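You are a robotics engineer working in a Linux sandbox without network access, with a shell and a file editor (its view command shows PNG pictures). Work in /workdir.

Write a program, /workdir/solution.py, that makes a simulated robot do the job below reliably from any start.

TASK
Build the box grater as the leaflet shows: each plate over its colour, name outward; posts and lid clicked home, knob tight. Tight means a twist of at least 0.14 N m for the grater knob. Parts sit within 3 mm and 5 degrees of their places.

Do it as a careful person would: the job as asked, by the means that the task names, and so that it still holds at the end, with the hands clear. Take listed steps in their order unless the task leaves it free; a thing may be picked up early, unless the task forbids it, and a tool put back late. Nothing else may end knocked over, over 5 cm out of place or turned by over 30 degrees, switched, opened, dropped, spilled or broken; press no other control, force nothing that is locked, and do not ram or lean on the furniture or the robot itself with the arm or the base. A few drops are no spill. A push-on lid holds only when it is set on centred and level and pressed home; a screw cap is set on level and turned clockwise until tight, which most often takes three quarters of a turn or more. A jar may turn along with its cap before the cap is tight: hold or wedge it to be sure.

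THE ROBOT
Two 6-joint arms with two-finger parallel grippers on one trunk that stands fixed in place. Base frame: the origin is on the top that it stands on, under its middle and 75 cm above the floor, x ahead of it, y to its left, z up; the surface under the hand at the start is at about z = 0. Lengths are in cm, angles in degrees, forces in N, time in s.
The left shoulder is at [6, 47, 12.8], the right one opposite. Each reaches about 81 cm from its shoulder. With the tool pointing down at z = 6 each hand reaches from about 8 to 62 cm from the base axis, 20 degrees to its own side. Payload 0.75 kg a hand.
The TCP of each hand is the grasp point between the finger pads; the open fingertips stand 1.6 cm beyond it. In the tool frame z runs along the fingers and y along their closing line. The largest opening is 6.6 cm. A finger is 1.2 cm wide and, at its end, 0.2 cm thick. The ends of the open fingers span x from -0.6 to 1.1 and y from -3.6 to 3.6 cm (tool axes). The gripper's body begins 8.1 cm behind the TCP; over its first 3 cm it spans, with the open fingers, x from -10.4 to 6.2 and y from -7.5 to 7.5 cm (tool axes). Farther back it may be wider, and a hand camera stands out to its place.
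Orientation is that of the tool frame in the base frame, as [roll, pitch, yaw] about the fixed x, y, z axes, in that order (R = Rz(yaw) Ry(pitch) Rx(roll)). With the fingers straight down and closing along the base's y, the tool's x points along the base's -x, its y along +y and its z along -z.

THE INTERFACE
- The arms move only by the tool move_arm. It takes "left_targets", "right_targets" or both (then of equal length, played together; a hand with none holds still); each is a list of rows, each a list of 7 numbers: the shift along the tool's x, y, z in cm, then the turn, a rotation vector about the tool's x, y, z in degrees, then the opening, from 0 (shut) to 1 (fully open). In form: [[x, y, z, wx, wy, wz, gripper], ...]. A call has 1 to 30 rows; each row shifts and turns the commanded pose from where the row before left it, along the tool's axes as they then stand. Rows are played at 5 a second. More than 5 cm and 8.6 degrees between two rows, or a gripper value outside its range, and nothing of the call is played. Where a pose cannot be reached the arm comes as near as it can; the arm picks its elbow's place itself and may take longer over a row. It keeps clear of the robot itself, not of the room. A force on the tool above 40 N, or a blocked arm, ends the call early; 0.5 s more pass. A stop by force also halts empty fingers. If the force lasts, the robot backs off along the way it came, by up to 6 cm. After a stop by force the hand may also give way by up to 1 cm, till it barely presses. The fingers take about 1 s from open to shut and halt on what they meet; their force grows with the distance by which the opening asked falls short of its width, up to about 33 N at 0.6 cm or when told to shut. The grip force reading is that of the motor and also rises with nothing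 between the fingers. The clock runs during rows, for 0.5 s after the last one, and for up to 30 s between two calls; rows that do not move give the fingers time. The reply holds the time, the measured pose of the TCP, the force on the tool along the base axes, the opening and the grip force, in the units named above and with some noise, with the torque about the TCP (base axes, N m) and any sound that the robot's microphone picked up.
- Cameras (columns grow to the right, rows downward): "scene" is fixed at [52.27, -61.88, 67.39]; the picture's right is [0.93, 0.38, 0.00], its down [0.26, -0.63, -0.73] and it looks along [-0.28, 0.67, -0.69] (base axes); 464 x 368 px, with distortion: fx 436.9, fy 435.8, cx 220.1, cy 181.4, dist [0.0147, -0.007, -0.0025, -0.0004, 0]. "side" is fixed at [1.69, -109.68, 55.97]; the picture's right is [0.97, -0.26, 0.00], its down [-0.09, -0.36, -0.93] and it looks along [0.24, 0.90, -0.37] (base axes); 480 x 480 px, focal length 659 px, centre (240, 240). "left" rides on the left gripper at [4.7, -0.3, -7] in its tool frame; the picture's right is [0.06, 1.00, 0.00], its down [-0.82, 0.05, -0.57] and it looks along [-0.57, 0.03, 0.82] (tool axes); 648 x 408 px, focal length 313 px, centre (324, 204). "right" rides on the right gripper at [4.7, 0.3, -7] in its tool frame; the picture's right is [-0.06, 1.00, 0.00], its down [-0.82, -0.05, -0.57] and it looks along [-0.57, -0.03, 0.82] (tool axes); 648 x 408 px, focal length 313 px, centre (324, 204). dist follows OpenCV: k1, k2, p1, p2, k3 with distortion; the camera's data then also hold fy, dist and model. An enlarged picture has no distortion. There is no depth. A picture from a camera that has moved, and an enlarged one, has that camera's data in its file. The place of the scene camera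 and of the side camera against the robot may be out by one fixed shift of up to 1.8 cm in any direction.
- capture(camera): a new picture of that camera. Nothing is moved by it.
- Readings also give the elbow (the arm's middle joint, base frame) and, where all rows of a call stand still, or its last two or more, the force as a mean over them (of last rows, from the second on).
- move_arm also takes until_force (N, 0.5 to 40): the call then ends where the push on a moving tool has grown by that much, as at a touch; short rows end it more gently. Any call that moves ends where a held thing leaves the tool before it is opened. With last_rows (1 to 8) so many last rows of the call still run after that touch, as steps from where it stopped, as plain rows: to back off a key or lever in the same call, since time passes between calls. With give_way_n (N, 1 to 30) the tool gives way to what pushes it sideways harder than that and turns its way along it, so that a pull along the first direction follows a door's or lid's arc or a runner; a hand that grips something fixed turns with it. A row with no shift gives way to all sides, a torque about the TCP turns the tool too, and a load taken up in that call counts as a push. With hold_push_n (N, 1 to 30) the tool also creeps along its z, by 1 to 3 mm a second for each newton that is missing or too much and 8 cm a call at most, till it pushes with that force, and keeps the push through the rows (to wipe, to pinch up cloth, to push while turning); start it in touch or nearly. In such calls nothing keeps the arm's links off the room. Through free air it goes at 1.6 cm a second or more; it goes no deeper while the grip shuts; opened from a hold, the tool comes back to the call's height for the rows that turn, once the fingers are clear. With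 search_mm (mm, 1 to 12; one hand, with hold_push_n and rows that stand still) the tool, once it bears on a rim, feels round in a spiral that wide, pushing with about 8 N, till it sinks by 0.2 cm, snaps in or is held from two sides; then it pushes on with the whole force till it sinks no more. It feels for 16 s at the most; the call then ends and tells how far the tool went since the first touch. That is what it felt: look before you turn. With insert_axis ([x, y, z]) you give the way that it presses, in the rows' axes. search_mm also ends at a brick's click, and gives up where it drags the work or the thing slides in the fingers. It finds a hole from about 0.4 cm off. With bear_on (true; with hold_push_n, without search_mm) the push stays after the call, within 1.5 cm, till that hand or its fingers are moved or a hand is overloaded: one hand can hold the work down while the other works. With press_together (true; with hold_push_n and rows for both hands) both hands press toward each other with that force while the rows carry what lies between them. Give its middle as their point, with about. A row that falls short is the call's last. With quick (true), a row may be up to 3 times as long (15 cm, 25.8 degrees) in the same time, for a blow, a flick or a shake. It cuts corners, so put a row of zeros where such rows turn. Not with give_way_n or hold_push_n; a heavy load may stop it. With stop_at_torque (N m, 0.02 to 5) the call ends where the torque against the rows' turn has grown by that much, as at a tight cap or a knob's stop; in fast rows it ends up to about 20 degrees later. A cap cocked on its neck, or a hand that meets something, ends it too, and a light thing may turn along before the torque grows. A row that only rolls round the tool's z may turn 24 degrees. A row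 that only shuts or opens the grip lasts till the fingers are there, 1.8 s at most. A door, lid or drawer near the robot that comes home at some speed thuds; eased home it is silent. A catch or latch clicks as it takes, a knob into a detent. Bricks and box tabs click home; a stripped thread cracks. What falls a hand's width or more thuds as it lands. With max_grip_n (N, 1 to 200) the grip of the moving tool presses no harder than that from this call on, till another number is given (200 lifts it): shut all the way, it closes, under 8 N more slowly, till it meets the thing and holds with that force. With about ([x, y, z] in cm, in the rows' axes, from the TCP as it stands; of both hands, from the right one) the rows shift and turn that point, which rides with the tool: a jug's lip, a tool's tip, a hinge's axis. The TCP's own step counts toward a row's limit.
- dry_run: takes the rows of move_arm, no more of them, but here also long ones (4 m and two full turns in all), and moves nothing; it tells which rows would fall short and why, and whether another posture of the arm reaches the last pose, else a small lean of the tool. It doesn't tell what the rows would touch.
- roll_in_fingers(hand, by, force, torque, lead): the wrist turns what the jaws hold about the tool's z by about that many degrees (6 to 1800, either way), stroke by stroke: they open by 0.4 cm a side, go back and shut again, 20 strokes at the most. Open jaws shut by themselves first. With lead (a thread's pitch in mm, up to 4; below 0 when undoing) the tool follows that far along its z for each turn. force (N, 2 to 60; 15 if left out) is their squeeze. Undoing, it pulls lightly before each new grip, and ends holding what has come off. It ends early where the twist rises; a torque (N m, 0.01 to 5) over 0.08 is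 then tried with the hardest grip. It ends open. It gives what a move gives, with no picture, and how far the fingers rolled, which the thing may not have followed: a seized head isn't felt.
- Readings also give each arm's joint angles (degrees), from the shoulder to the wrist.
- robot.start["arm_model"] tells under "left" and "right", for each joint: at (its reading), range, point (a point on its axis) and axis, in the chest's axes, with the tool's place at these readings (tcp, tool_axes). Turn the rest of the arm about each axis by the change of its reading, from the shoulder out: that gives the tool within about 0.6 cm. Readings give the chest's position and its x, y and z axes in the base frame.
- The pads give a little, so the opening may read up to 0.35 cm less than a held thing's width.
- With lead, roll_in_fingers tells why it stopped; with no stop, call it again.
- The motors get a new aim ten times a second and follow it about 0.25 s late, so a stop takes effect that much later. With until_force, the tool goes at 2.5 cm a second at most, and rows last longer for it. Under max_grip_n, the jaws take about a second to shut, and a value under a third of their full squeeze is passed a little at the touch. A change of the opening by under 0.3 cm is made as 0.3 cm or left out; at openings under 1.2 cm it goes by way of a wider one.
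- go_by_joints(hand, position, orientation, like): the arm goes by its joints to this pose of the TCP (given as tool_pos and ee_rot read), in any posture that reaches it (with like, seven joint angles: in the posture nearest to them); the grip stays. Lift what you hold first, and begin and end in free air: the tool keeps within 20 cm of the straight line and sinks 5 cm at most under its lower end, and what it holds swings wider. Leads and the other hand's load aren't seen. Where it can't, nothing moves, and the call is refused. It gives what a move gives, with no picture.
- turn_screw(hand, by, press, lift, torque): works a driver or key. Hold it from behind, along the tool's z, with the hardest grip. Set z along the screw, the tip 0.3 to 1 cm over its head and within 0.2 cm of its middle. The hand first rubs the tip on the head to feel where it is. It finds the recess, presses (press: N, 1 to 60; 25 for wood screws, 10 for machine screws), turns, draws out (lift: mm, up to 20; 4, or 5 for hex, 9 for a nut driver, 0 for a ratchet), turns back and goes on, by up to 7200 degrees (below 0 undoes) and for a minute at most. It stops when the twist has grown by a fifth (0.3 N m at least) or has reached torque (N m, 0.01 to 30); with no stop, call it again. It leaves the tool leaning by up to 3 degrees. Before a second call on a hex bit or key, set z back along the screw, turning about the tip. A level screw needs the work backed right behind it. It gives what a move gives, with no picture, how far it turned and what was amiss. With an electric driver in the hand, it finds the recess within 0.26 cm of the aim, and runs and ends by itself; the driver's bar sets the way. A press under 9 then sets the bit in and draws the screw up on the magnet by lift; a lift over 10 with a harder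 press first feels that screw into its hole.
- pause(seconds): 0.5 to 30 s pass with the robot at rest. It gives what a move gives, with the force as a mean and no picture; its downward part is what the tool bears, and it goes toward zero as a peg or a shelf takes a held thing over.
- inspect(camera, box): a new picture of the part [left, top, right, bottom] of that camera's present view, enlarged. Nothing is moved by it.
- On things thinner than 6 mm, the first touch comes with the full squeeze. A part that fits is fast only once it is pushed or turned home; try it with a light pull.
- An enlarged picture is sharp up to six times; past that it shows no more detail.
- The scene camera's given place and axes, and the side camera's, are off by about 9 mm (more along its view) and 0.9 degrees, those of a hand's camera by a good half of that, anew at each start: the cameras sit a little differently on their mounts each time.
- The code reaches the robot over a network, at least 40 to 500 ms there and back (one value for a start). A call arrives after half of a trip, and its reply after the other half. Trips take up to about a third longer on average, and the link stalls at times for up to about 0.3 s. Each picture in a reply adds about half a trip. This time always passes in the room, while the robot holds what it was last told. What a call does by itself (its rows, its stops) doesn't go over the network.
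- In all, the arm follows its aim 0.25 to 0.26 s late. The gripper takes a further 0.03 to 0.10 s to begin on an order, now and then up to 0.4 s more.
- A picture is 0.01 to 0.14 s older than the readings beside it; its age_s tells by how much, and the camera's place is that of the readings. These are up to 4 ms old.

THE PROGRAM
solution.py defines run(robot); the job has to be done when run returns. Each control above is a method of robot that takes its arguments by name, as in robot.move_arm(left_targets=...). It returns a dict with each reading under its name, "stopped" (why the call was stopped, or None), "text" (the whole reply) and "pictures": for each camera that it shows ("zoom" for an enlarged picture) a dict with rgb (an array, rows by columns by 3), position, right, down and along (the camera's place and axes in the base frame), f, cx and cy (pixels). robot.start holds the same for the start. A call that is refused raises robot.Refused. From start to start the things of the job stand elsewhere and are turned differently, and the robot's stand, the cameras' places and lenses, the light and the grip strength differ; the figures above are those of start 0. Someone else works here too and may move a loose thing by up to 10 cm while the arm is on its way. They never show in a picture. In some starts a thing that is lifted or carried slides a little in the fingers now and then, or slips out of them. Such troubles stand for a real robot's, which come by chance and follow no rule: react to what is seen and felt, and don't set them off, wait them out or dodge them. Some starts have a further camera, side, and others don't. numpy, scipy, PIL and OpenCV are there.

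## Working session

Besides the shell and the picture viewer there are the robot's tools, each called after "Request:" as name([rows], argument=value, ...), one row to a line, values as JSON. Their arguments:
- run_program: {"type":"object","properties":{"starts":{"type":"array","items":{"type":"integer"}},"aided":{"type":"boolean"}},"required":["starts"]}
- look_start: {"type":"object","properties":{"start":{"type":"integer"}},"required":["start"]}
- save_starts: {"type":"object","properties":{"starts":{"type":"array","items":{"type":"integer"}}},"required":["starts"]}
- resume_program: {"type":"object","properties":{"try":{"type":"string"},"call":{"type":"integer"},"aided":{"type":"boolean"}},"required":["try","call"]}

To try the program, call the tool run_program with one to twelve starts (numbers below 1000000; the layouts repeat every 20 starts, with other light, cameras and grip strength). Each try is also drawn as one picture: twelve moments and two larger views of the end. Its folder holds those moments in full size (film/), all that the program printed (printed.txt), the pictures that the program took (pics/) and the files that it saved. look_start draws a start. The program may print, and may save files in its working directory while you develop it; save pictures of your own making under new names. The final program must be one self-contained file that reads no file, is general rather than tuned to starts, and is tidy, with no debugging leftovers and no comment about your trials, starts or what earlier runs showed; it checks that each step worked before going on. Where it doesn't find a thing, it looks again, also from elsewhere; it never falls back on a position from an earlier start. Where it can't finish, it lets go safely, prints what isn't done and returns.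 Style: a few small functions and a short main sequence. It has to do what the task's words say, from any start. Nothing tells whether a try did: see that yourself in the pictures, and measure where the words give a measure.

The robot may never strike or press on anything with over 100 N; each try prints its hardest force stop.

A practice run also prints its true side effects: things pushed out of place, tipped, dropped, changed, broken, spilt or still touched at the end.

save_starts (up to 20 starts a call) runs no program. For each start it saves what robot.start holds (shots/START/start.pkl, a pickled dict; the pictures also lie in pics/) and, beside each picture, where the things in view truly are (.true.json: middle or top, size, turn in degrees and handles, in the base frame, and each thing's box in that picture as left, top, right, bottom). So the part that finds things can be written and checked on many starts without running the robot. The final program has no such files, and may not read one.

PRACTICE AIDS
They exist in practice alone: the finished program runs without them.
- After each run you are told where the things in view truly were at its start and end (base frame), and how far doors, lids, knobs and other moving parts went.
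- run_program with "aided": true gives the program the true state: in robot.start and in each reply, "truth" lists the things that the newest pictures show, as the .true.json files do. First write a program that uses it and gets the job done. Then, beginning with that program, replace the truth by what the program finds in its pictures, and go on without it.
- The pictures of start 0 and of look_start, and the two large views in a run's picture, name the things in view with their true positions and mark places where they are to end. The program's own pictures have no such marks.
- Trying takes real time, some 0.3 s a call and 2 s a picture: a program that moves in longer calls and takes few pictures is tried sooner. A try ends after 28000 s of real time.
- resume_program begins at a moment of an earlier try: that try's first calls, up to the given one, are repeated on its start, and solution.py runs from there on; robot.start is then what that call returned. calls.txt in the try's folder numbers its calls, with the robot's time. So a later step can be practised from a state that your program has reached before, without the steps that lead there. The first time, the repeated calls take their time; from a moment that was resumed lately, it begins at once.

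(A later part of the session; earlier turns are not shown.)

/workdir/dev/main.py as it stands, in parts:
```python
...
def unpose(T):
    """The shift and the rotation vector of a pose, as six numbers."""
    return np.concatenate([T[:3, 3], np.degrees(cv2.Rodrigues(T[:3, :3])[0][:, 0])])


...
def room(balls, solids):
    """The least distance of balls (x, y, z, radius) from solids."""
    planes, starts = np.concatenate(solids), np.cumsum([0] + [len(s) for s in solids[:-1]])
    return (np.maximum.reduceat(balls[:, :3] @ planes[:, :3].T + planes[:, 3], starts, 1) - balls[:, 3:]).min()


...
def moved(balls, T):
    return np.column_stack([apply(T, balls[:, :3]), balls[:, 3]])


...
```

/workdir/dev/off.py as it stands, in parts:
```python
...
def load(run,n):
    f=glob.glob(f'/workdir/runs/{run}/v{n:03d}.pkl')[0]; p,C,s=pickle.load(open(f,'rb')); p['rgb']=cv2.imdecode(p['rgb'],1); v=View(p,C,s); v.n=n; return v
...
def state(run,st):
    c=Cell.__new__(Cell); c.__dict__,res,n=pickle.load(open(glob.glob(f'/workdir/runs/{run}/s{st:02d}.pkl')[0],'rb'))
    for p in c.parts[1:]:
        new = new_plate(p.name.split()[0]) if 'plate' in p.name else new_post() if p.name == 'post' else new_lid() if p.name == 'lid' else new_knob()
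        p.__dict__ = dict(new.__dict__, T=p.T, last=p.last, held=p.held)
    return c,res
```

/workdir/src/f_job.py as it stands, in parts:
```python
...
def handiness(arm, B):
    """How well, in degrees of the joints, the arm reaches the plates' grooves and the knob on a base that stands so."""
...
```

```bash
cd /workdir; cat src/b_parts.py; cat src/e_find.py
```

```text
# ---------------------------------------------------------------- the parts

def loop(points):
    return list(zip(points, np.roll(points, -1, 0)))


def rect(hx, hy, z, x=0, y=0):
    return loop([(x - hx, y - hy, z), (x + hx, y - hy, z), (x + hx, y + hy, z), (x - hx, y + hy, z)])


def ring(radius, z, n=16):
    return loop([apply(spin(360 * k / n), [1.013 * radius, 0, z]) for k in range(n)])


def uprights(edges, z):
    return [(a, (a[0], a[1], z)) for a, _ in edges]


def fourfold(edges):
    return [apply(spin(90 * k), edge) for k in range(4) for edge in edges]


class Shape:
    """Edges to look for, solids that hide them, round stretches on the z axis, and solids to keep clear of."""

    def __init__(self, edges, solids, bulk, drums=(), piece=2.0):
        cuts = [np.linspace(a, b, int(np.ceil(norm(b - a) / piece)) + 1) for a, b in np.array(edges, float)]
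        self.edges = np.array([pair for cut in cuts for pair in zip(cut, cut[1:])])
        self.solids, self.bulk, self.drums = solids + [drum(*d) for d in drums], bulk, drums

    def outline(self, eye):
        """The edges, with the flanks that the round stretches show to the eye."""
        far, azimuth = np.hypot(*eye[:2]), np.degrees(np.arctan2(eye[1], eye[0]))
        flanks = [apply(spin(azimuth + side * np.degrees(np.arccos(r / far))), [(r, 0, z), (r, 0, (z0 + z1) / 2)])
                  for r, z0, z1 in self.drums if r < far for side in (-1, 1) for z in (z0, z1)]
        return np.array([*self.edges, *flanks])

    def plus(self, other, T):
        """This shape with another one standing on it."""
        drums = [*self.drums, *[(r, z0 + T[2, 3], z1 + T[2, 3]) for r, z0, z1 in other.drums]]
        return Shape([*self.edges, *apply(T, other.edges)], self.solids + placed(other.solids, T),
                     self.bulk + placed(other.bulk, T), drums)


RIB = [(.9, -.3, 16), (.5, -.3, 16), (.5, .3, 16), (.9, .3, 16), (.9, .9, 16), (.3, .9, 16)]
BASE = Shape(rect(6.6, 6.6, 2.95) + rect(3.02, 3.02, 2.95)
             + fourfold(rect(.94, .94, 2.95, 4.5, 4.5) + [rect(.65, 2.8, 3.02, 5.96)[k] for k in (0, 2, 3)]
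                        + [((6.6, y, 2.9), (6.6, y, .4)) for y in (-2.8, 2.8, 6.58)]),
             [block(6.58, 6.58, 0, 2.95)], [block(6.6, 6.6, 0, 3)])
POST = Shape(fourfold([((.88, .88, 0), (.88, .88, 16)), ((.88, -.88, .04), (.88, .88, .04)), *zip(RIB, RIB[1:])]
                      + [((.9, y, 1.6), (.9, y, 16)) for y in (-.3, .3)] + [((.88, -.88, 1.58), (.88, .88, 1.58))]),
             [block(.5, .5, 0, 16), block(.87, .87, .05, 1.6)]
             + [block(.28, .28, 0, 16, x, y) for x, y in product((-.59, .59), repeat=2)],
             [block(.9, .9, 0, 16)], piece=1.6)
LABEL = [(.59, -2.33, 11.42), (.59, 2.33, 11.42), (.59, 2.33, 12.58), (.59, -2.33, 12.58)]
PLATE = Shape(rect(.57, 3.22, 12.97) + uprights(rect(.57, 3.22, 12.97), 11.2) + rect(.58, 3.22, 11.2) + loop(LABEL)
              + rect(.18, 3.93, .02) + uprights(rect(.18, 3.93, .02), 12.9) + rect(.18, 3.15, .82)[1::2]
              + rect(.18, .33, 12.95, 0, -3.6) + rect(.18, .33, 12.95, 0, 3.6),
              [block(.56, 3.2, 11.22, 12.95), block(.17, 3.92, .03, 12.9)], [block(.6, 3.95, 0, 13)], piece=1.6)
LID = Shape(rect(5.77, 5.77, 1.28) + rect(5.79, 5.79, .02) + uprights(rect(5.78, 5.78, 1.28), 0)
            + ring(1.3, 1.32) + ring(1.3, 2.97) + ring(1.17, 3.1) + ring(.34, 4.3, 8),
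            [block(5.75, 5.75, .03, 1.26)], [block(5.8, 5.8, 0, 1.3), block(1.3, 1.3, 1.3, 4.3)],
            [(1.3, 1.3, 2.95), (.4, 3.1, 4.25)])
KNOB = Shape(ring(.55, 0, 8) + ring(1.4, .02) + ring(1.4, 1.3) + ring(2.39, 1.9) + ring(2.39, 3.3) + ring(1.93, 3.8),
             [drum(1.85, 2, 3.78)], [block(2.4, 2.4, 0, 3.8)], [(1.39, .03, 1.3), (2.4, 1.93, 3.28)])
SHEET = [(0, -21, 0), (0, 21, 0), (15.3, 21, 26.5), (15.3, -21, 26.5)]
LEAFLET = Shape(loop(SHEET), [], [hull([(x + d, y, z) for x, _, z in SHEET for d in (-1.5, 40) for y in (-90, 22)])])
POST_SLOTS = [pose([0, y, .8]) for y in (7.5, 2.5, -2.5, -7.5)]
POST_RACK = Shape(rect(2, 10, 2.8), [block(1.95, 9.95, 0, 2.75)], [])
for slot in POST_SLOTS:
    POST_RACK = POST_RACK.plus(POST, slot)

SIDES = ['blue', 'yellow', 'red', 'orange']     # the base's colours, anticlockwise from its x axis
SQUARE = (0, 90, 180, 270)
Grasp = namedtuple('Grasp', 'T width')


class Part:
    """A thing to find and handle. T is its pose, or None while that is unknown; held, its pose in the hand.

    marks: points on it with their colour; body: points that fill it; turns: its symmetries;
    rests: ways in which it may stand; falls: ways in which it may lie after a fall;
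    grasps: holds that can put it in place; spares: holds that can only pass it on.
    """

    def __init__(self, name, shape, marks, body, rests, falls=(), turns=(0,), grasps=(), spares=(), girth=1.4):
        self.name, self.shape, self.marks, self.turns = name, shape, marks, [spin(a) for a in turns]
        self.rests, self.falls, self.grasps, self.spares = rests, list(falls), list(grasps), list(spares)
        self.balls = np.column_stack([body, np.full(len(body), girth)])
        self.middle, self.T, self.last, self.held, self.tried = np.mean(body, 0), None, None, None, []


def grasps(height, width, azimuths, tilts, short=0, y=0):
    return [Grasp(back(hand([0, y, height], a, t), short), width) for t in tilts for a in azimuths]


def turned(T, azimuths):
    return [spin(a) @ T for a in azimuths]


def lying(middle, height, tilts, step):
    """Poses of a part that has tipped over, with that point of its axis at this height."""
    tipped = [pose([0, 0, height], [0, tilt, 0]) @ pose([0, 0, -middle]) for tilt in tilts]
    return [P for T in tipped for P in turned(T, range(0, 360, step))]


def new_base():
    marks = [(apply(spin(a), lattice([5.6, 6.3], [-2, 0, 2], [3])), colour) for a, colour in zip(SQUARE, SIDES)]
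    marks.append((np.concatenate([apply(spin(a), lattice([4.2], [-3.3, -2, 0, 2], [3])) for a in SQUARE]), 'dark'))
    return Part('base', BASE, marks, lattice([-6, 6], [-6, 6], [0, 3]), turned(pose(), range(0, 360, 6)),
                grasps=[Grasp(spin(a) @ hand([4.8, 0, 3], b, 0), 3.6) for a in SQUARE for b in (90, 270)])


def new_post_rack():
    return Part('post rack', POST_RACK, [(lattice([-1.5, 1.5], [-9, -5, 0, 5, 9], [2.8]), 'grey')],
                lattice([0], [-8, 8], [2, 16]), turned(pose(), range(-30, 31, 3)))


def new_leaflet():
    face = np.array([(.577 * z, y, z) for y in range(-20, 21, 4) for z in (1, 5, 9, 13)])
    return Part('leaflet', LEAFLET, [(face, 'grey')], face, turned(pose(), range(-6, 7, 2)))


def new_post():
    body = lattice([0], [0], range(1, 16, 2))
    return Part('post', POST, [(body, 'any')], body, turned(pose([0, 0, .8]), range(0, 90, 10)),
                lying(8, 1.3, [90], 4) + lying(8, 3.3, [78, 102], 6) + lying(8, 8.5, [17, 35], 10), SQUARE,
                grasps(5.5, 1.8, SQUARE, (55, 50, 60)) + grasps(8.5, 1.8, SQUARE, (40, 25))
                + grasps(5.5, 1.8, SQUARE, (60, 70), .9) + grasps(8.5, 1.8, SQUARE, (60, 70), .9),
                [g for z in (13, 10, 2) for g in grasps(z, 1.8, SQUARE, (90, 70, 110), .8)])


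def new_plate(colour):
    top, flanks = lattice([-.3, .3], [-2.8, -1, 1, 2.8], [12.9]), lattice([0], [-3.5, 3.5], [5, 7, 9, 11])
    pinches = [Grasp(hand([0, y, 11.9], a, 90) @ spin(b) @ pose(turn=[0, lean, 0]) @ pose([0, 0, -1.55]), 2.1)
               for lean in (0, -20, 20, -35, 35) for y in (-2.2, 2.2) for a in (0, 180) for b in (90, 270)]
    rims = [g for z in (2, 6) for a, y in ((90, 3), (270, -3)) for g in grasps(z, .4, [a], [90], y=y)]
    return Part(colour + ' plate', PLATE, [(top, colour), (flanks, colour)],
                lattice([0], [-2.8, 0, 2.8], [1, 3.7, 6.5, 9.2, 12]), turned(pose([0, 0, .8]), range(150, 211, 5)),
                lying(6.5, .8, [90], 6) + lying(6.5, 3.5, [90, 60, 30], 12), [0],
                grasps(12, 1.2, (270, 90), (10, 15, 20, 25, 30, 0)), pinches + grasps(.8, .4, (90, 270), [180]) + rims)


def new_lid():
    spots = [-4.8, -1.6, 1.6, 4.8]
    return Part('lid', LID, [(lattice(spots, spots, [1.3]), 'dark')], lattice(spots, spots, [.7]),
                turned(pose([0, 0, .6]), range(0, 90, 4)), lying(0, 2, [15], 12) + lying(1.3, 2.6, [180, 155], 12),
                SQUARE, grasps(3.05, 2.6, range(0, 360, 15), (45, 35, 25)),
                [Grasp(spin(a) @ hand([5.2, 0, .65], 0, 90) @ spin(b), 1.3) for a in SQUARE for b in (90, 270)])


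def new_knob():
    spots = [-1.3, 0, 1.3]
    return Part('knob', KNOB, [(lattice(spots, spots, [2.6]), 'green')], lattice([0], [0], [1.5, 2.3]),
                [pose([0, 0, .4]), pose([0, 0, 4.2], [180, 0, 0])], lying(2.6, 2.7, [90, 55], 20), range(0, 360, 20),
                grasps(3, 4.7, range(0, 360, 30), (45, 30, 0)),
                grasps(1.9, 4.7, range(0, 360, 30), (180, 160, 140)) + grasps(2.6, 4.7, range(0, 360, 30), [90]), 2.4)


# ---------------------------------------------------------------- finding things

TABLE = lattice([19, 41], [-44, -22, 0, 22, 44], [0])      # spots whose views cover what the arms can reach


def match(cell, part, views, T, spread):
    return fit(part.shape, views, T, doubt(spread, pose(part.middle)), cell.screens(part))


def lose(part, reason):
    part.last, part.T = part.T, None
    raise Trouble(reason)


def twins(cell, part):
    """The solids of the other parts that look the same, loose or built in."""
    loose = [p for p in cell.parts if p.name == part.name and p is not part and p.T is not None]
    built = placed(cell.grater.shape.bulk[1:], cell.grater.T) if part.shape is POST else []
    return built + [s for p in loose for s in placed(p.shape.bulk, p.T)]


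def find(cell, part, view, spot, reach=14, count=6, also=()):
    """The part's pose where the picture shows it around a spot, else None."""
    free = view.unscreened(twins(cell, part))
    poses = [*also, *guesses(part, view, free, part.rests, spot, reach, count)]
    fits = [match(cell, part, [view], T, [.5, .5, .5, 3, 3, 4]) for T in poses]
    score, k = max((f.share * min(1, f.count / 30) * tint(part, view, free, f.T), k) for k, f in enumerate(fits))
    return fits[k].T if score > .25 else None


def confirm(cell, part, view, spread=(.5, .5, .4, 2, 2, 3), share=.65):
    """Takes the part's pose anew from a picture that should show it."""
    seen = match(cell, part, [view], part.T, spread)
    if seen.share < share:
        lose(part, f'the {part.name} is not where it was')
    part.T = seen.T


def free_arm(cell, spot):
    """The nearest empty hand; the other one makes room for it."""
    arm = min((a for a in cell.arms if not a.part), key=lambda a: norm(a.shoulder - spot))
    cell.park(arm.mate)
    return arm


def on_table(part, T):
    return lift(T, max(0, -apply(T, part.shape.edges)[..., 2].min()))


def examine(cell, arm, part, T):
    """Takes a closer look at a part that seems to be at that pose, and a second one where the first leaves doubt."""
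    found = None
    with suppress(Trouble):
        for swing in (45, 130):
            middle, part.T = apply(T, part.middle), T
            view = cell.look(arm, apply(T, part.shape.edges[:, 0]), 180 + swing * arm.sign, 20, 28, part, 25)
            T = find(cell, part, view, middle, 6, 4, [T])
            if T is None:
                break
            if norm(apply(T, part.middle) - middle) < 3.5:
                part.T, named = name_forward(view, T) if part.shape is PLATE else (T, True)
                confirm(cell, part, view, [.2, .2, .2, 1, 1, 1])
                found = on_table(part, part.T)
                if named:
                    break
    part.T = found


def search(cell, parts, middle):
    """Looks for the parts around a spot, then all over the table."""
    for spot in [np.array([*middle[:2], 0]), *sorted(TABLE, key=lambda spot: norm(spot - middle))]:
        missing = [part for part in parts if part.T is None]
        if not missing:
            return
        arm = free_arm(cell, spot)
        with suppress(Trouble):
            view = cell.look(arm, spot + lattice([-9, 9], [-9, 9], [2]), 180 + 30 * arm.sign, 0, 44, margin=300)
            for part in missing:
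                T = find(cell, part, view, spot)
                if T is not None:
                    examine(cell, free_arm(cell, T[:3, 3]), part, T)
    for part in parts:
        if part.T is None:
            raise Trouble(f'the {part.name} is not to be found')


def find_fallen(cell, part, views, T, reach):
    """The pose that best fits both pictures for a part that may lie any way around T, and how well it does."""
    def merit(seen, least=.8):
        buried = np.mean([room(np.array([[*p, 0]]), solids) < -.4 for p in apply(seen.T, part.balls[:, :3])])
        return seen.count * (seen.share - least) + 2 * seen.T[2, 2] - 50 * (buried > .22)

    def promise(seen):
        return merit(seen, .7) * np.sqrt(np.mean([tint(part, *sight, seen.T) for sight in sights]))

    sights = [(view, view.unscreened(twins(cell, part))) for view in views]
    spot, solids = apply(T, part.middle), cell.room[:1] + cell.screens(part)
    stayed = match(cell, part, views, part.last, [.5, .5, .8, 1, 1, 1.5])
    if stayed.share > .88 and promise(stayed) > 9:
        return stayed.T, promise(stayed)
    poses = [P for sight in sights for P in guesses(part, *sight, part.rests + part.falls, spot, reach, 4)]
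    poses += tumbles(part, [judge(part, *sight) for sight in sights], spot, reach, 6)
    best = max((match(cell, part, views, P, [.6, .6, 1, 5, 5, 8]) for P in [T, *poses]), key=promise)
    poses = [best.T @ pose([0, 0, z]) @ P for z in (-2, 0, 2) for P in (pose(), pose(2 * part.middle, [180, 0, 0]))]
    best = max([best] + [match(cell, part, views, P, [.3, .3, 1, 3, 3, 10]) for P in poses], key=merit)
    return best.T, promise(best)


def find_again(cell, part):
    """Looks for a missing part from afar and then from close by, first where it was and then all over the table."""
    for T in [part.last, *map(pose, sorted(TABLE, key=lambda spot: norm(spot - part.last[:3, 3])))]:
        with suppress(Trouble):
            for distance, reach, swings, least in (38, 16, (45, 130), 4), (28, 8, (120, 30), 9):
                spot = apply(T, part.middle)
                arm, points = free_arm(cell, spot), spot + lattice([-5, 5], [-5, 5], [0])
                views = [cell.look(arm, points, 180 + swing * arm.sign, 20, distance, part, 300) for swing in swings]
                T, promise = find_fallen(cell, part, views, T, reach)
                if promise < least:
                    raise Trouble(f'the {part.name} is not there')
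            if part.shape is PLATE:
                T = max((name_forward(view, T) for view in views), key=itemgetter(1))[0]
            part.T = on_table(part, T)
            return
    raise Trouble(f'the {part.name} is not to be found')


def find_base_again(cell):
    base = cell.grater
    examine(cell, free_arm(cell, base.last[:3, 3]), base, base.last)
    search(cell, [base], base.last[:3, 3])
    base.T = flat(base.T)


def find_leaflet(cell):
    """Finds just where the leaflet stands, which leaves the hands more room; whether it was seen."""
    leaflet, spot = cell.leaflet, cell.grater.T[:3, 3] + [20, 0, 0]
    view = cell.look(free_arm(cell, spot), spot + lattice([0, 6], [-20, 20], [8]), 180, 30, 45, margin=300)
    leaflet.T = find(cell, leaflet, view, spot, 22)
    if leaflet.T is not None:
        cell.fixtures = cell.boards + placed(LEAFLET.bulk, flat(leaflet.T))
    return leaflet.T is not None


def calibrate(cell):
    """Both hands look at the base from all sides, which tells how their joints and cameras are really set."""
    base, sights = cell.grater, []
    for arm, views in ((cell.right, [(170, 0), (150, 15), (225, 25), (285, 25), (310, 5), (240, -5)]),
                       (cell.left, [(150, 15), (110, 40), (75, 45), (40, 20), (95, 5)])):
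        cell.park(arm.mate)
        for azimuth, tilt in views:
            view = cell.look(arm, apply(base.T, base.balls[:, :3]), azimuth, tilt, 31, base, 30)
            T = find(cell, base, view, base.T[:3, 3], 5, 2)
            seen = match(cell, base, [view], base.T if T is None else T, [.2, .2, .4, 2, 2, 2])
            if seen.share > .8:
                weight = np.linalg.cholesky(inv(seen.cov + doubt([.03, .03, .03, .06, .06, .06]))).T
                sights.append((cell.arms.index(arm), arm.read, inv(view.C) @ seen.T, weight))

    def misfit(x):
        settings, B = x[3:].reshape(2, 4, 3), spin(x[2], [*x[:2], 0])
        eyes = [cell.arms[k].tool(q + settings[k, :2].ravel()) @ cell.arms[k].given_mount @ pose(*settings[k, 2:])
                for k, q, _, _ in sights]
        return np.concatenate([x[3:] / np.tile([1, .4, .4, 2, 2, 3] + [.4] * 6, 2)]
                              + [weight @ unpose(inv(eye @ T) @ B) for eye, (_, _, T, weight) in zip(eyes, sights)])

    best = least_squares(misfit, np.r_[unpose(base.T)[[0, 1, 5]], np.zeros(24)], loss='soft_l1', f_scale=2)
    if (abs(best.fun[24:]).reshape(-1, 6).max(1) < 8).sum() < 9:
        lose(base, 'the views of the base do not agree')
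    for arm, settings in zip(cell.arms, best.x[3:].reshape(2, 4, 3)):
        arm.zero, arm.mount = settings[:2].ravel(), arm.given_mount @ pose(*settings[2:])
    base.T = spin(best.x[2], [*best.x[:2], 0])


def find_base(cell):
    search(cell, [cell.grater], (cell.left.T + cell.right.T)[:3, 3] / 2)
    cell.grater.T = flat(cell.grater.T)
    calibrate(cell)


def survey(cell):
    """Finds the parts to either side of the base, and from them the boards and the leaflet's stand."""
    middle = cell.grater.T[:3, 3]
    rack, lid, knob = new_post_rack(), new_lid(), new_knob()
    plates = {colour: new_plate(colour) for colour in SIDES}
    cell.parts, cell.boards = [cell.grater, rack, lid, knob, *plates.values()], []
    search(cell, [rack, lid], middle + [2, 22, 0])
    search(cell, [knob], middle + [2, 34, 0])
    cell.boards = [block(40, 20, 0, 2.8, middle[0], middle[1] - 28)]      # the plates' feet are hidden in their rack
    search(cell, plates.values(), middle + [2, -18, 0])
    row = flat(plates['blue'].T)
    row[:2, 3] = np.mean([plate.T[:2, 3] for plate in plates.values()], 0)
    cell.boards = (placed([block(11.5, 5, 0, 2.8), block(13, 12, 0, .8, 0, 4)], row)
                   + placed([block(2, 10, 0, 2.8), block(13, 12, 0, .8, -8.5)], flat(rack.T)))
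    cell.fixtures = cell.boards + [np.vstack([block(30, 60, 0, 27, 70), [-.81, 0, .59, .81 * (rack.T[0, 3] + 5.5)]])]
    posts = [new_post() for _ in POST_SLOTS]
    for post, slot in zip(posts, POST_SLOTS):
        post.T = flat(rack.T) @ slot
    cell.parts[1:2] = posts
    return posts, plates, lid, knob
```

```bash
cd /workdir/runs; sed -n 1,400p 064_start179/log.txt | grep -n -i -E "STEP|trouble|base" | cut -c1-170 | head -50; ls 064_start179 | grep -v -E "^(v|o|h)[0-9]" | head -30; cat /workdir/dev/build.py | head -40
```

```text
1:[0 0s] STEP 1 find_base 
2:[5 7s]   find base 1 [32.47  1.84  0.  ] [31.19 -0.07 -1.35  2.78  1.05  0.02] 3.5
3:[8 18s]   find base 2 [31.22 -0.15  0.14] [29.8  -2.68 -0.49 -0.25  3.75  0.4 ] 1.5
4:[8 18s]   fit confirm base [2] [ 0.    0.   -0.01  0.01 -0.    0.  ] 0.98 90 at [29.81 -2.67 -0.5 ]
5:[10 24s]   find base 3 [29.81 -2.67  0.  ] [29.64 -2.41 -0.41  0.16  3.8   1.27] 0.8
6:[10 24s]   fit calibrate base [3] [ 0.   -0.   -0.    0.    0.01 -0.  ] 1.0 88 at [29.64 -2.41 -0.41]
7:[12 27s]   find base 4 [29.81 -2.67  0.  ] [29.86 -2.39 -0.5   0.14  3.77  1.51] 0.9
8:[12 27s]   fit calibrate base [4] [ 0.   -0.   -0.01 -0.01 -0.01  0.  ] 1.0 94 at [29.86 -2.4  -0.5 ]
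9:[14 32s]   find base 5 [29.81 -2.67  0.  ] [29.78 -2.85 -0.97 -0.74  3.48  0.14] 0.9
10:[14 32s]   fit calibrate base [5] [ 0.    0.   -0.    0.02  0.    0.01] 1.0 94 at [29.78 -2.85 -0.97]
11:[16 37s]   find base 6 [29.81 -2.67  0.  ] [30.02 -1.62  0.61  1.21  2.53  0.63] 0.9
12:[16 37s]   fit calibrate base [6] [ 0.   -0.    0.   -0.01  0.    0.  ] 0.97 88 at [30.02 -1.62  0.62]
13:[18 41s]   find base 7 [29.81 -2.67  0.  ] [29.96 -1.98  0.46  0.64  2.83  1.02] 1.0
14:[18 41s]   fit calibrate base [7] [-0.    0.   -0.    0.    0.03  0.01] 1.0 94 at [29.96 -1.98  0.45]
15:[20 46s]   find base 8 [29.81 -2.67  0.  ] [29.59 -2.41 -0.08  0.15  3.73  1.11] 0.9
16:[20 46s]   fit calibrate base [8] [-0.    0.   -0.    0.02  0.04  0.01] 0.97 92 at [29.59 -2.4  -0.08]
17:[23 54s]   find base 9 [29.81 -2.67  0.  ] [31.57 -0.57 -1.32  2.2   0.37  0.02] 0.9
18:[23 54s]   fit calibrate base [9] [ 0.01 -0.   -0.01 -0.02 -0.04 -0.  ] 0.99 88 at [31.57 -0.57 -1.33]
19:[25 58s]   find base 10 [29.81 -2.67  0.  ] [31.29 -1.01 -1.5   2.02  0.73 -0.13] 0.9
20:[25 58s]   fit calibrate base [10] [ 0.   -0.01 -0.01 -0.02 -0.02  0.  ] 0.99 94 at [31.29 -1.01 -1.51]
21:[27 62s]   find base 11 [29.81 -2.67  0.  ] [30.63 -1.41 -1.31  1.33  1.23 -0.46] 0.9
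22:[27 62s]   fit calibrate base [11] [-0.   -0.01 -0.01 -0.03  0.03 -0.01] 0.99 88 at [30.62 -1.42 -1.32]
23:[29 66s]   find base 12 [29.81 -2.67  0.  ] [30.65 -1.18 -1.05  1.56  1.13 -0.44] 0.9
24:[29 66s]   fit calibrate base [12] [-0.01 -0.01 -0.02 -0.06 -0.02  0.05] 1.0 92 at [30.64 -1.2  -1.07]
25:[31 71s]   find base 13 [29.81 -2.67  0.  ] [31.09 -0.98 -1.4   1.82  0.69 -0.18] 0.9
26:[31 71s]   fit calibrate base [13] [ 0.01 -0.01 -0.02 -0.05 -0.04  0.01] 1.0 87 at [31.09 -0.99 -1.42]
28:[31 71s] STEP 2 survey 
54:[52 126s] STEP 3 place_base 
55:[52 126s]  take base right z [ 0.  0. -1.] x [ 0. -1.  0.]
56:[55 133s]   fit confirm base [24] [-0.8   0.39  0.35  0.68 -0.25 -1.  ] 0.37 35 at [30.73 -1.7   0.35]
57:[55 133s] TROUBLE place_base  Trouble('the base is not where it was')
58:[57 137s]   find base 25 [31.53 -2.08  1.5 ] [24.36 -1.91  0.05  0.34  0.14 -0.37] 1.8
59:[59 143s]   find base 26 [24.36 -1.92  1.55] [24.43 -1.79  0.    0.08 -0.03 -0.72] 1.7
60:[59 143s]   fit confirm base [26] [ 0. -0.  0.  0. -0. -0.] 0.99 93 at [24.43 -1.79  0.01]
61:[59 143s]  take base right z [ 0.  0. -1.] x [0.01 1.   0.  ]
62:[63 157s]   fit confirm base [27] [-0.14 -0.1   0.1  -0.06  0.16 -0.17] 1.0 40 at [24.29 -1.89  0.1 ]
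64:[80 188s]   find base 28 [25.86 -4.41  1.5 ] [25.93 -4.23  0.01  0.01  0.08 19.18] 1.7
65:[80 188s]   fit confirm base [28] [-0.   -0.    0.   -0.01  0.    0.01] 1.0 93 at [25.93 -4.23  0.01]
66:[80 188s] STEP 4 install post
72:[95 222s]   fit watch base [31] [ 0.07  0.09 -0.02 -0.03 -0.09 -0.15] 0.98 61 at [25.97 -4.12 -0.02]
73:[97 229s]   fit watch base [32] [-0.01  0.03 -0.01 -0.03 -0.02  0.07] 0.99 71 at [25.91 -4.21 -0.01]
86:[112 257s] STEP 5 install post
102:[134 308s] TROUBLE install post Trouble('the post does not go in')
114:[142 326s] TROUBLE install post Trouble('the post is not over its place')
127:[152 351s] TROUBLE install post Trouble('the post does not go in')
144:[160 370s] TROUBLE install post Trouble('the post is not over its place')
157:[174 400s] TROUBLE install post Trouble('the post does not go in')
169:[182 418s] TROUBLE install post Trouble('the post is not over its place')
187:[193 444s] TROUBLE install post Trouble('the post does not go in')
205:[205 472s] TROUBLE install post Trouble('the post does not go in')
calls.txt
film
film.png
log.txt
pics
printed.txt
s01.pkl
s02.pkl
s03.pkl
s04.pkl
s05.pkl
solution.py
"build.py [hooks] [extra files] [run:step] [tries=N]"
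import glob,sys,os,re
text=''.join(open(f).read() for f in sorted(glob.glob('/workdir/src/*.py')))
open('/workdir/dev/main.py','w').write(text)
for f in sys.argv[1:]:
    if ':' in f:
        run,step=f.split(':'); run=os.path.basename(glob.glob(f'/workdir/runs/{run}')[0]); text+=f'_RESUME = ({run!r}, {step})\n'
        print(run,[l for l in open(f'/workdir/runs/{run}/log.txt') if f'STEP {step} ' in l])
    elif '=' in f: text,n=re.subn(r'^TRIES = \d+','TRIES = '+f.split('=')[1],text,flags=re.M); assert n==1
    else: text+=open('/workdir/dev/'+f+'.py').read()
open('/workdir/solution.py','w').write(text); compile(text,'solution.py','exec'); print(text.count('\n'),'lines')
```

```bash
cd /workdir/dev; cat > t37.py <<'E'
from off import *
for f in sorted(glob.glob('/workdir/runs/0[56]*_start*/s04.pkl')):
    run=f.split('/')[3]
    if int(run[:3])<59: continue
    try: a,_=state(run,3); b,_=state(run,4)
    except Exception as e: continue
    A,B=unpose(a.grater.T)[[0,1,5]],unpose(b.grater.T)[[0,1,5]]
    if abs(A-B).max()>.3: print(run,int(run.split('start')[1])%20,A,B,B-A,round(handiness(b.right,b.grater.T),1), round(room(moved(b.grater.balls,b.grater.T),b.boards),2))
E
python3 t37.py; python3 - <<'E'
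import pickle,glob
s=pickle.load(open(sorted(glob.glob('/workdir/shots/*/start.pkl'))[0],'rb'))
print([ (j['range']) for j in s['arm_model']['right']['joints']] if 'joints' in s['arm_model']['right'] else s['arm_model']['right'])
E
```

```text
059_start77 17 [26.63 -1.87 -0.06] [27.6  -3.24 21.34] [ 0.98 -1.37 21.39] 2.7 -0.4
059_start79 19 [31.57 -2.2   0.03] [28.59 -5.42  6.44] [-2.98 -3.22  6.41] 5.7 -0.54
059_start82 2 [26.24 -6.99 -0.36] [25.33 -8.52 -0.66] [-0.91 -1.52 -0.3 ] 10.4 2.35
059_start84 4 [31.25 -6.03  1.34] [31.14 -6.06 15.18] [-0.11 -0.03 13.84] 10.8 -0.29
059_start86 6 [33.98 -5.93  2.18] [33.05 -7.84  2.16] [-0.92 -1.91 -0.01] 7.8 0.68
061_start102 2 [26.44 -7.16 -1.04] [26.5  -7.23 12.6 ] [ 0.07 -0.07 13.64] 8.9 1.3
061_start104 4 [31.52 -6.01  0.92] [31.5  -6.07 15.34] [-0.01 -0.06 14.42] 9.0 -0.14
061_start117 17 [26.61 -1.91  0.13] [28.39 -4.48  7.35] [ 1.78 -2.58  7.23] 5.1 -0.41
061_start119 19 [31.4  -2.2   0.02] [28.4  -5.46  6.14] [-3.   -3.25  6.12] 5.6 -0.46
062_start122 2 [26.2  -7.05  0.18] [27.19 -8.05  0.26] [ 0.99 -1.01  0.07] 11.8 3.04
062_start124 4 [31.32 -5.89  0.59] [31.5  -5.99 14.33] [ 0.18 -0.1  13.74] 8.0 -0.05
062_start126 6 [34.28 -5.94  2.24] [33.3  -8.25  2.01] [-0.98 -2.32 -0.24] 8.1 0.5
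062_start139 19 [31.57 -2.16 -0.13] [28.65 -3.62 13.74] [-2.92 -1.46 13.87] 1.1 -0.48
063_start153 13 [26.82 -0.8  -1.37] [27.73 -3.67 19.53] [ 0.91 -2.87 20.89] 3.8 -0.34
063_start157 17 [26.74 -1.8   0.11] [27.73 -3.35 21.16] [ 0.98 -1.55 21.05] 2.9 -0.32
063_start159 19 [31.35 -2.2   0.22] [28.72 -4.65  6.56] [-2.63 -2.45  6.34] 5.3 -0.83
063_start162 2 [26.47 -6.98 -0.18] [25.64 -8.62 -0.3 ] [-0.83 -1.64 -0.12] 10.6 2.43
063_start164 4 [31.46 -6.02  1.26] [31.62 -6.13 15.57] [ 0.15 -0.11 14.32] 9.1 -0.22
063_start192 12 [33.44 -6.57  0.49] [32.51 -7.66  0.79] [-0.93 -1.08  0.3 ] 11.0 2.52
063_start206 6 [34.02 -5.94  2.  ] [32.17 -7.44  1.98] [-1.85 -1.5  -0.02] 8.1 1.3
064_start173 13 [26.56 -0.84 -1.17] [27.33 -3.25 20.03] [ 0.77 -2.41 21.21] 3.3 -0.08
064_start177 17 [26.47 -1.93 -0.64] [27.36 -3.36 20.58] [ 0.89 -1.43 21.22] 3.8 -0.38
064_start179 19 [31.53 -2.08  0.17] [25.93 -4.23 19.19] [-5.6  -2.15 19.02] 4.5 0.73
064_start182 2 [26.36 -7.05 -0.02] [27.23 -7.99  0.32] [ 0.87 -0.94  0.34] 11.2 2.96
{'at': [49.85, 4.89, 0.0, 76.09, 0.02, 100.2, 49.46], 'range': [[-175.0, 175.0], [-104.0, 70.0], [0.0, 0.0], [2.0, 178.0], [-175.0, 175.0], [-105.0, 126.0], [-175.0, 175.0]], 'point': [[6.0, -47.0, -4.8], [6.0, -47.0, 0.0], [6.0, -47.0, 0.0], [11.48, -40.51, 29.39], [24.21, -25.41, 32.52], [30.58, -17.86, 34.09], [30.44, -18.03, 23.62]], 'axis': [[0.0, 0.0, 1.0], [-0.7643, 0.6449, 0.0], [0.0, 0.0, 0.0], [-0.7643, 0.6449, 0.0], [0.6369, 0.7549, 0.1568], [-0.7643, 0.6448, 0.0004], [-0.0136, -0.0155, -0.9998]], 'slides': [False, False, False, False, False, False, False], 'tcp': [30.32, -18.17, 14.12], 'tool_axes': [[-0.9999, -0.0058, 0.0129], [-0.006, 0.9999, -0.0154], [-0.0128, -0.0155, -0.9998]]}
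```

```bash
cd /workdir; python3 dev/build.py hooks
```

```text
1622 lines
```

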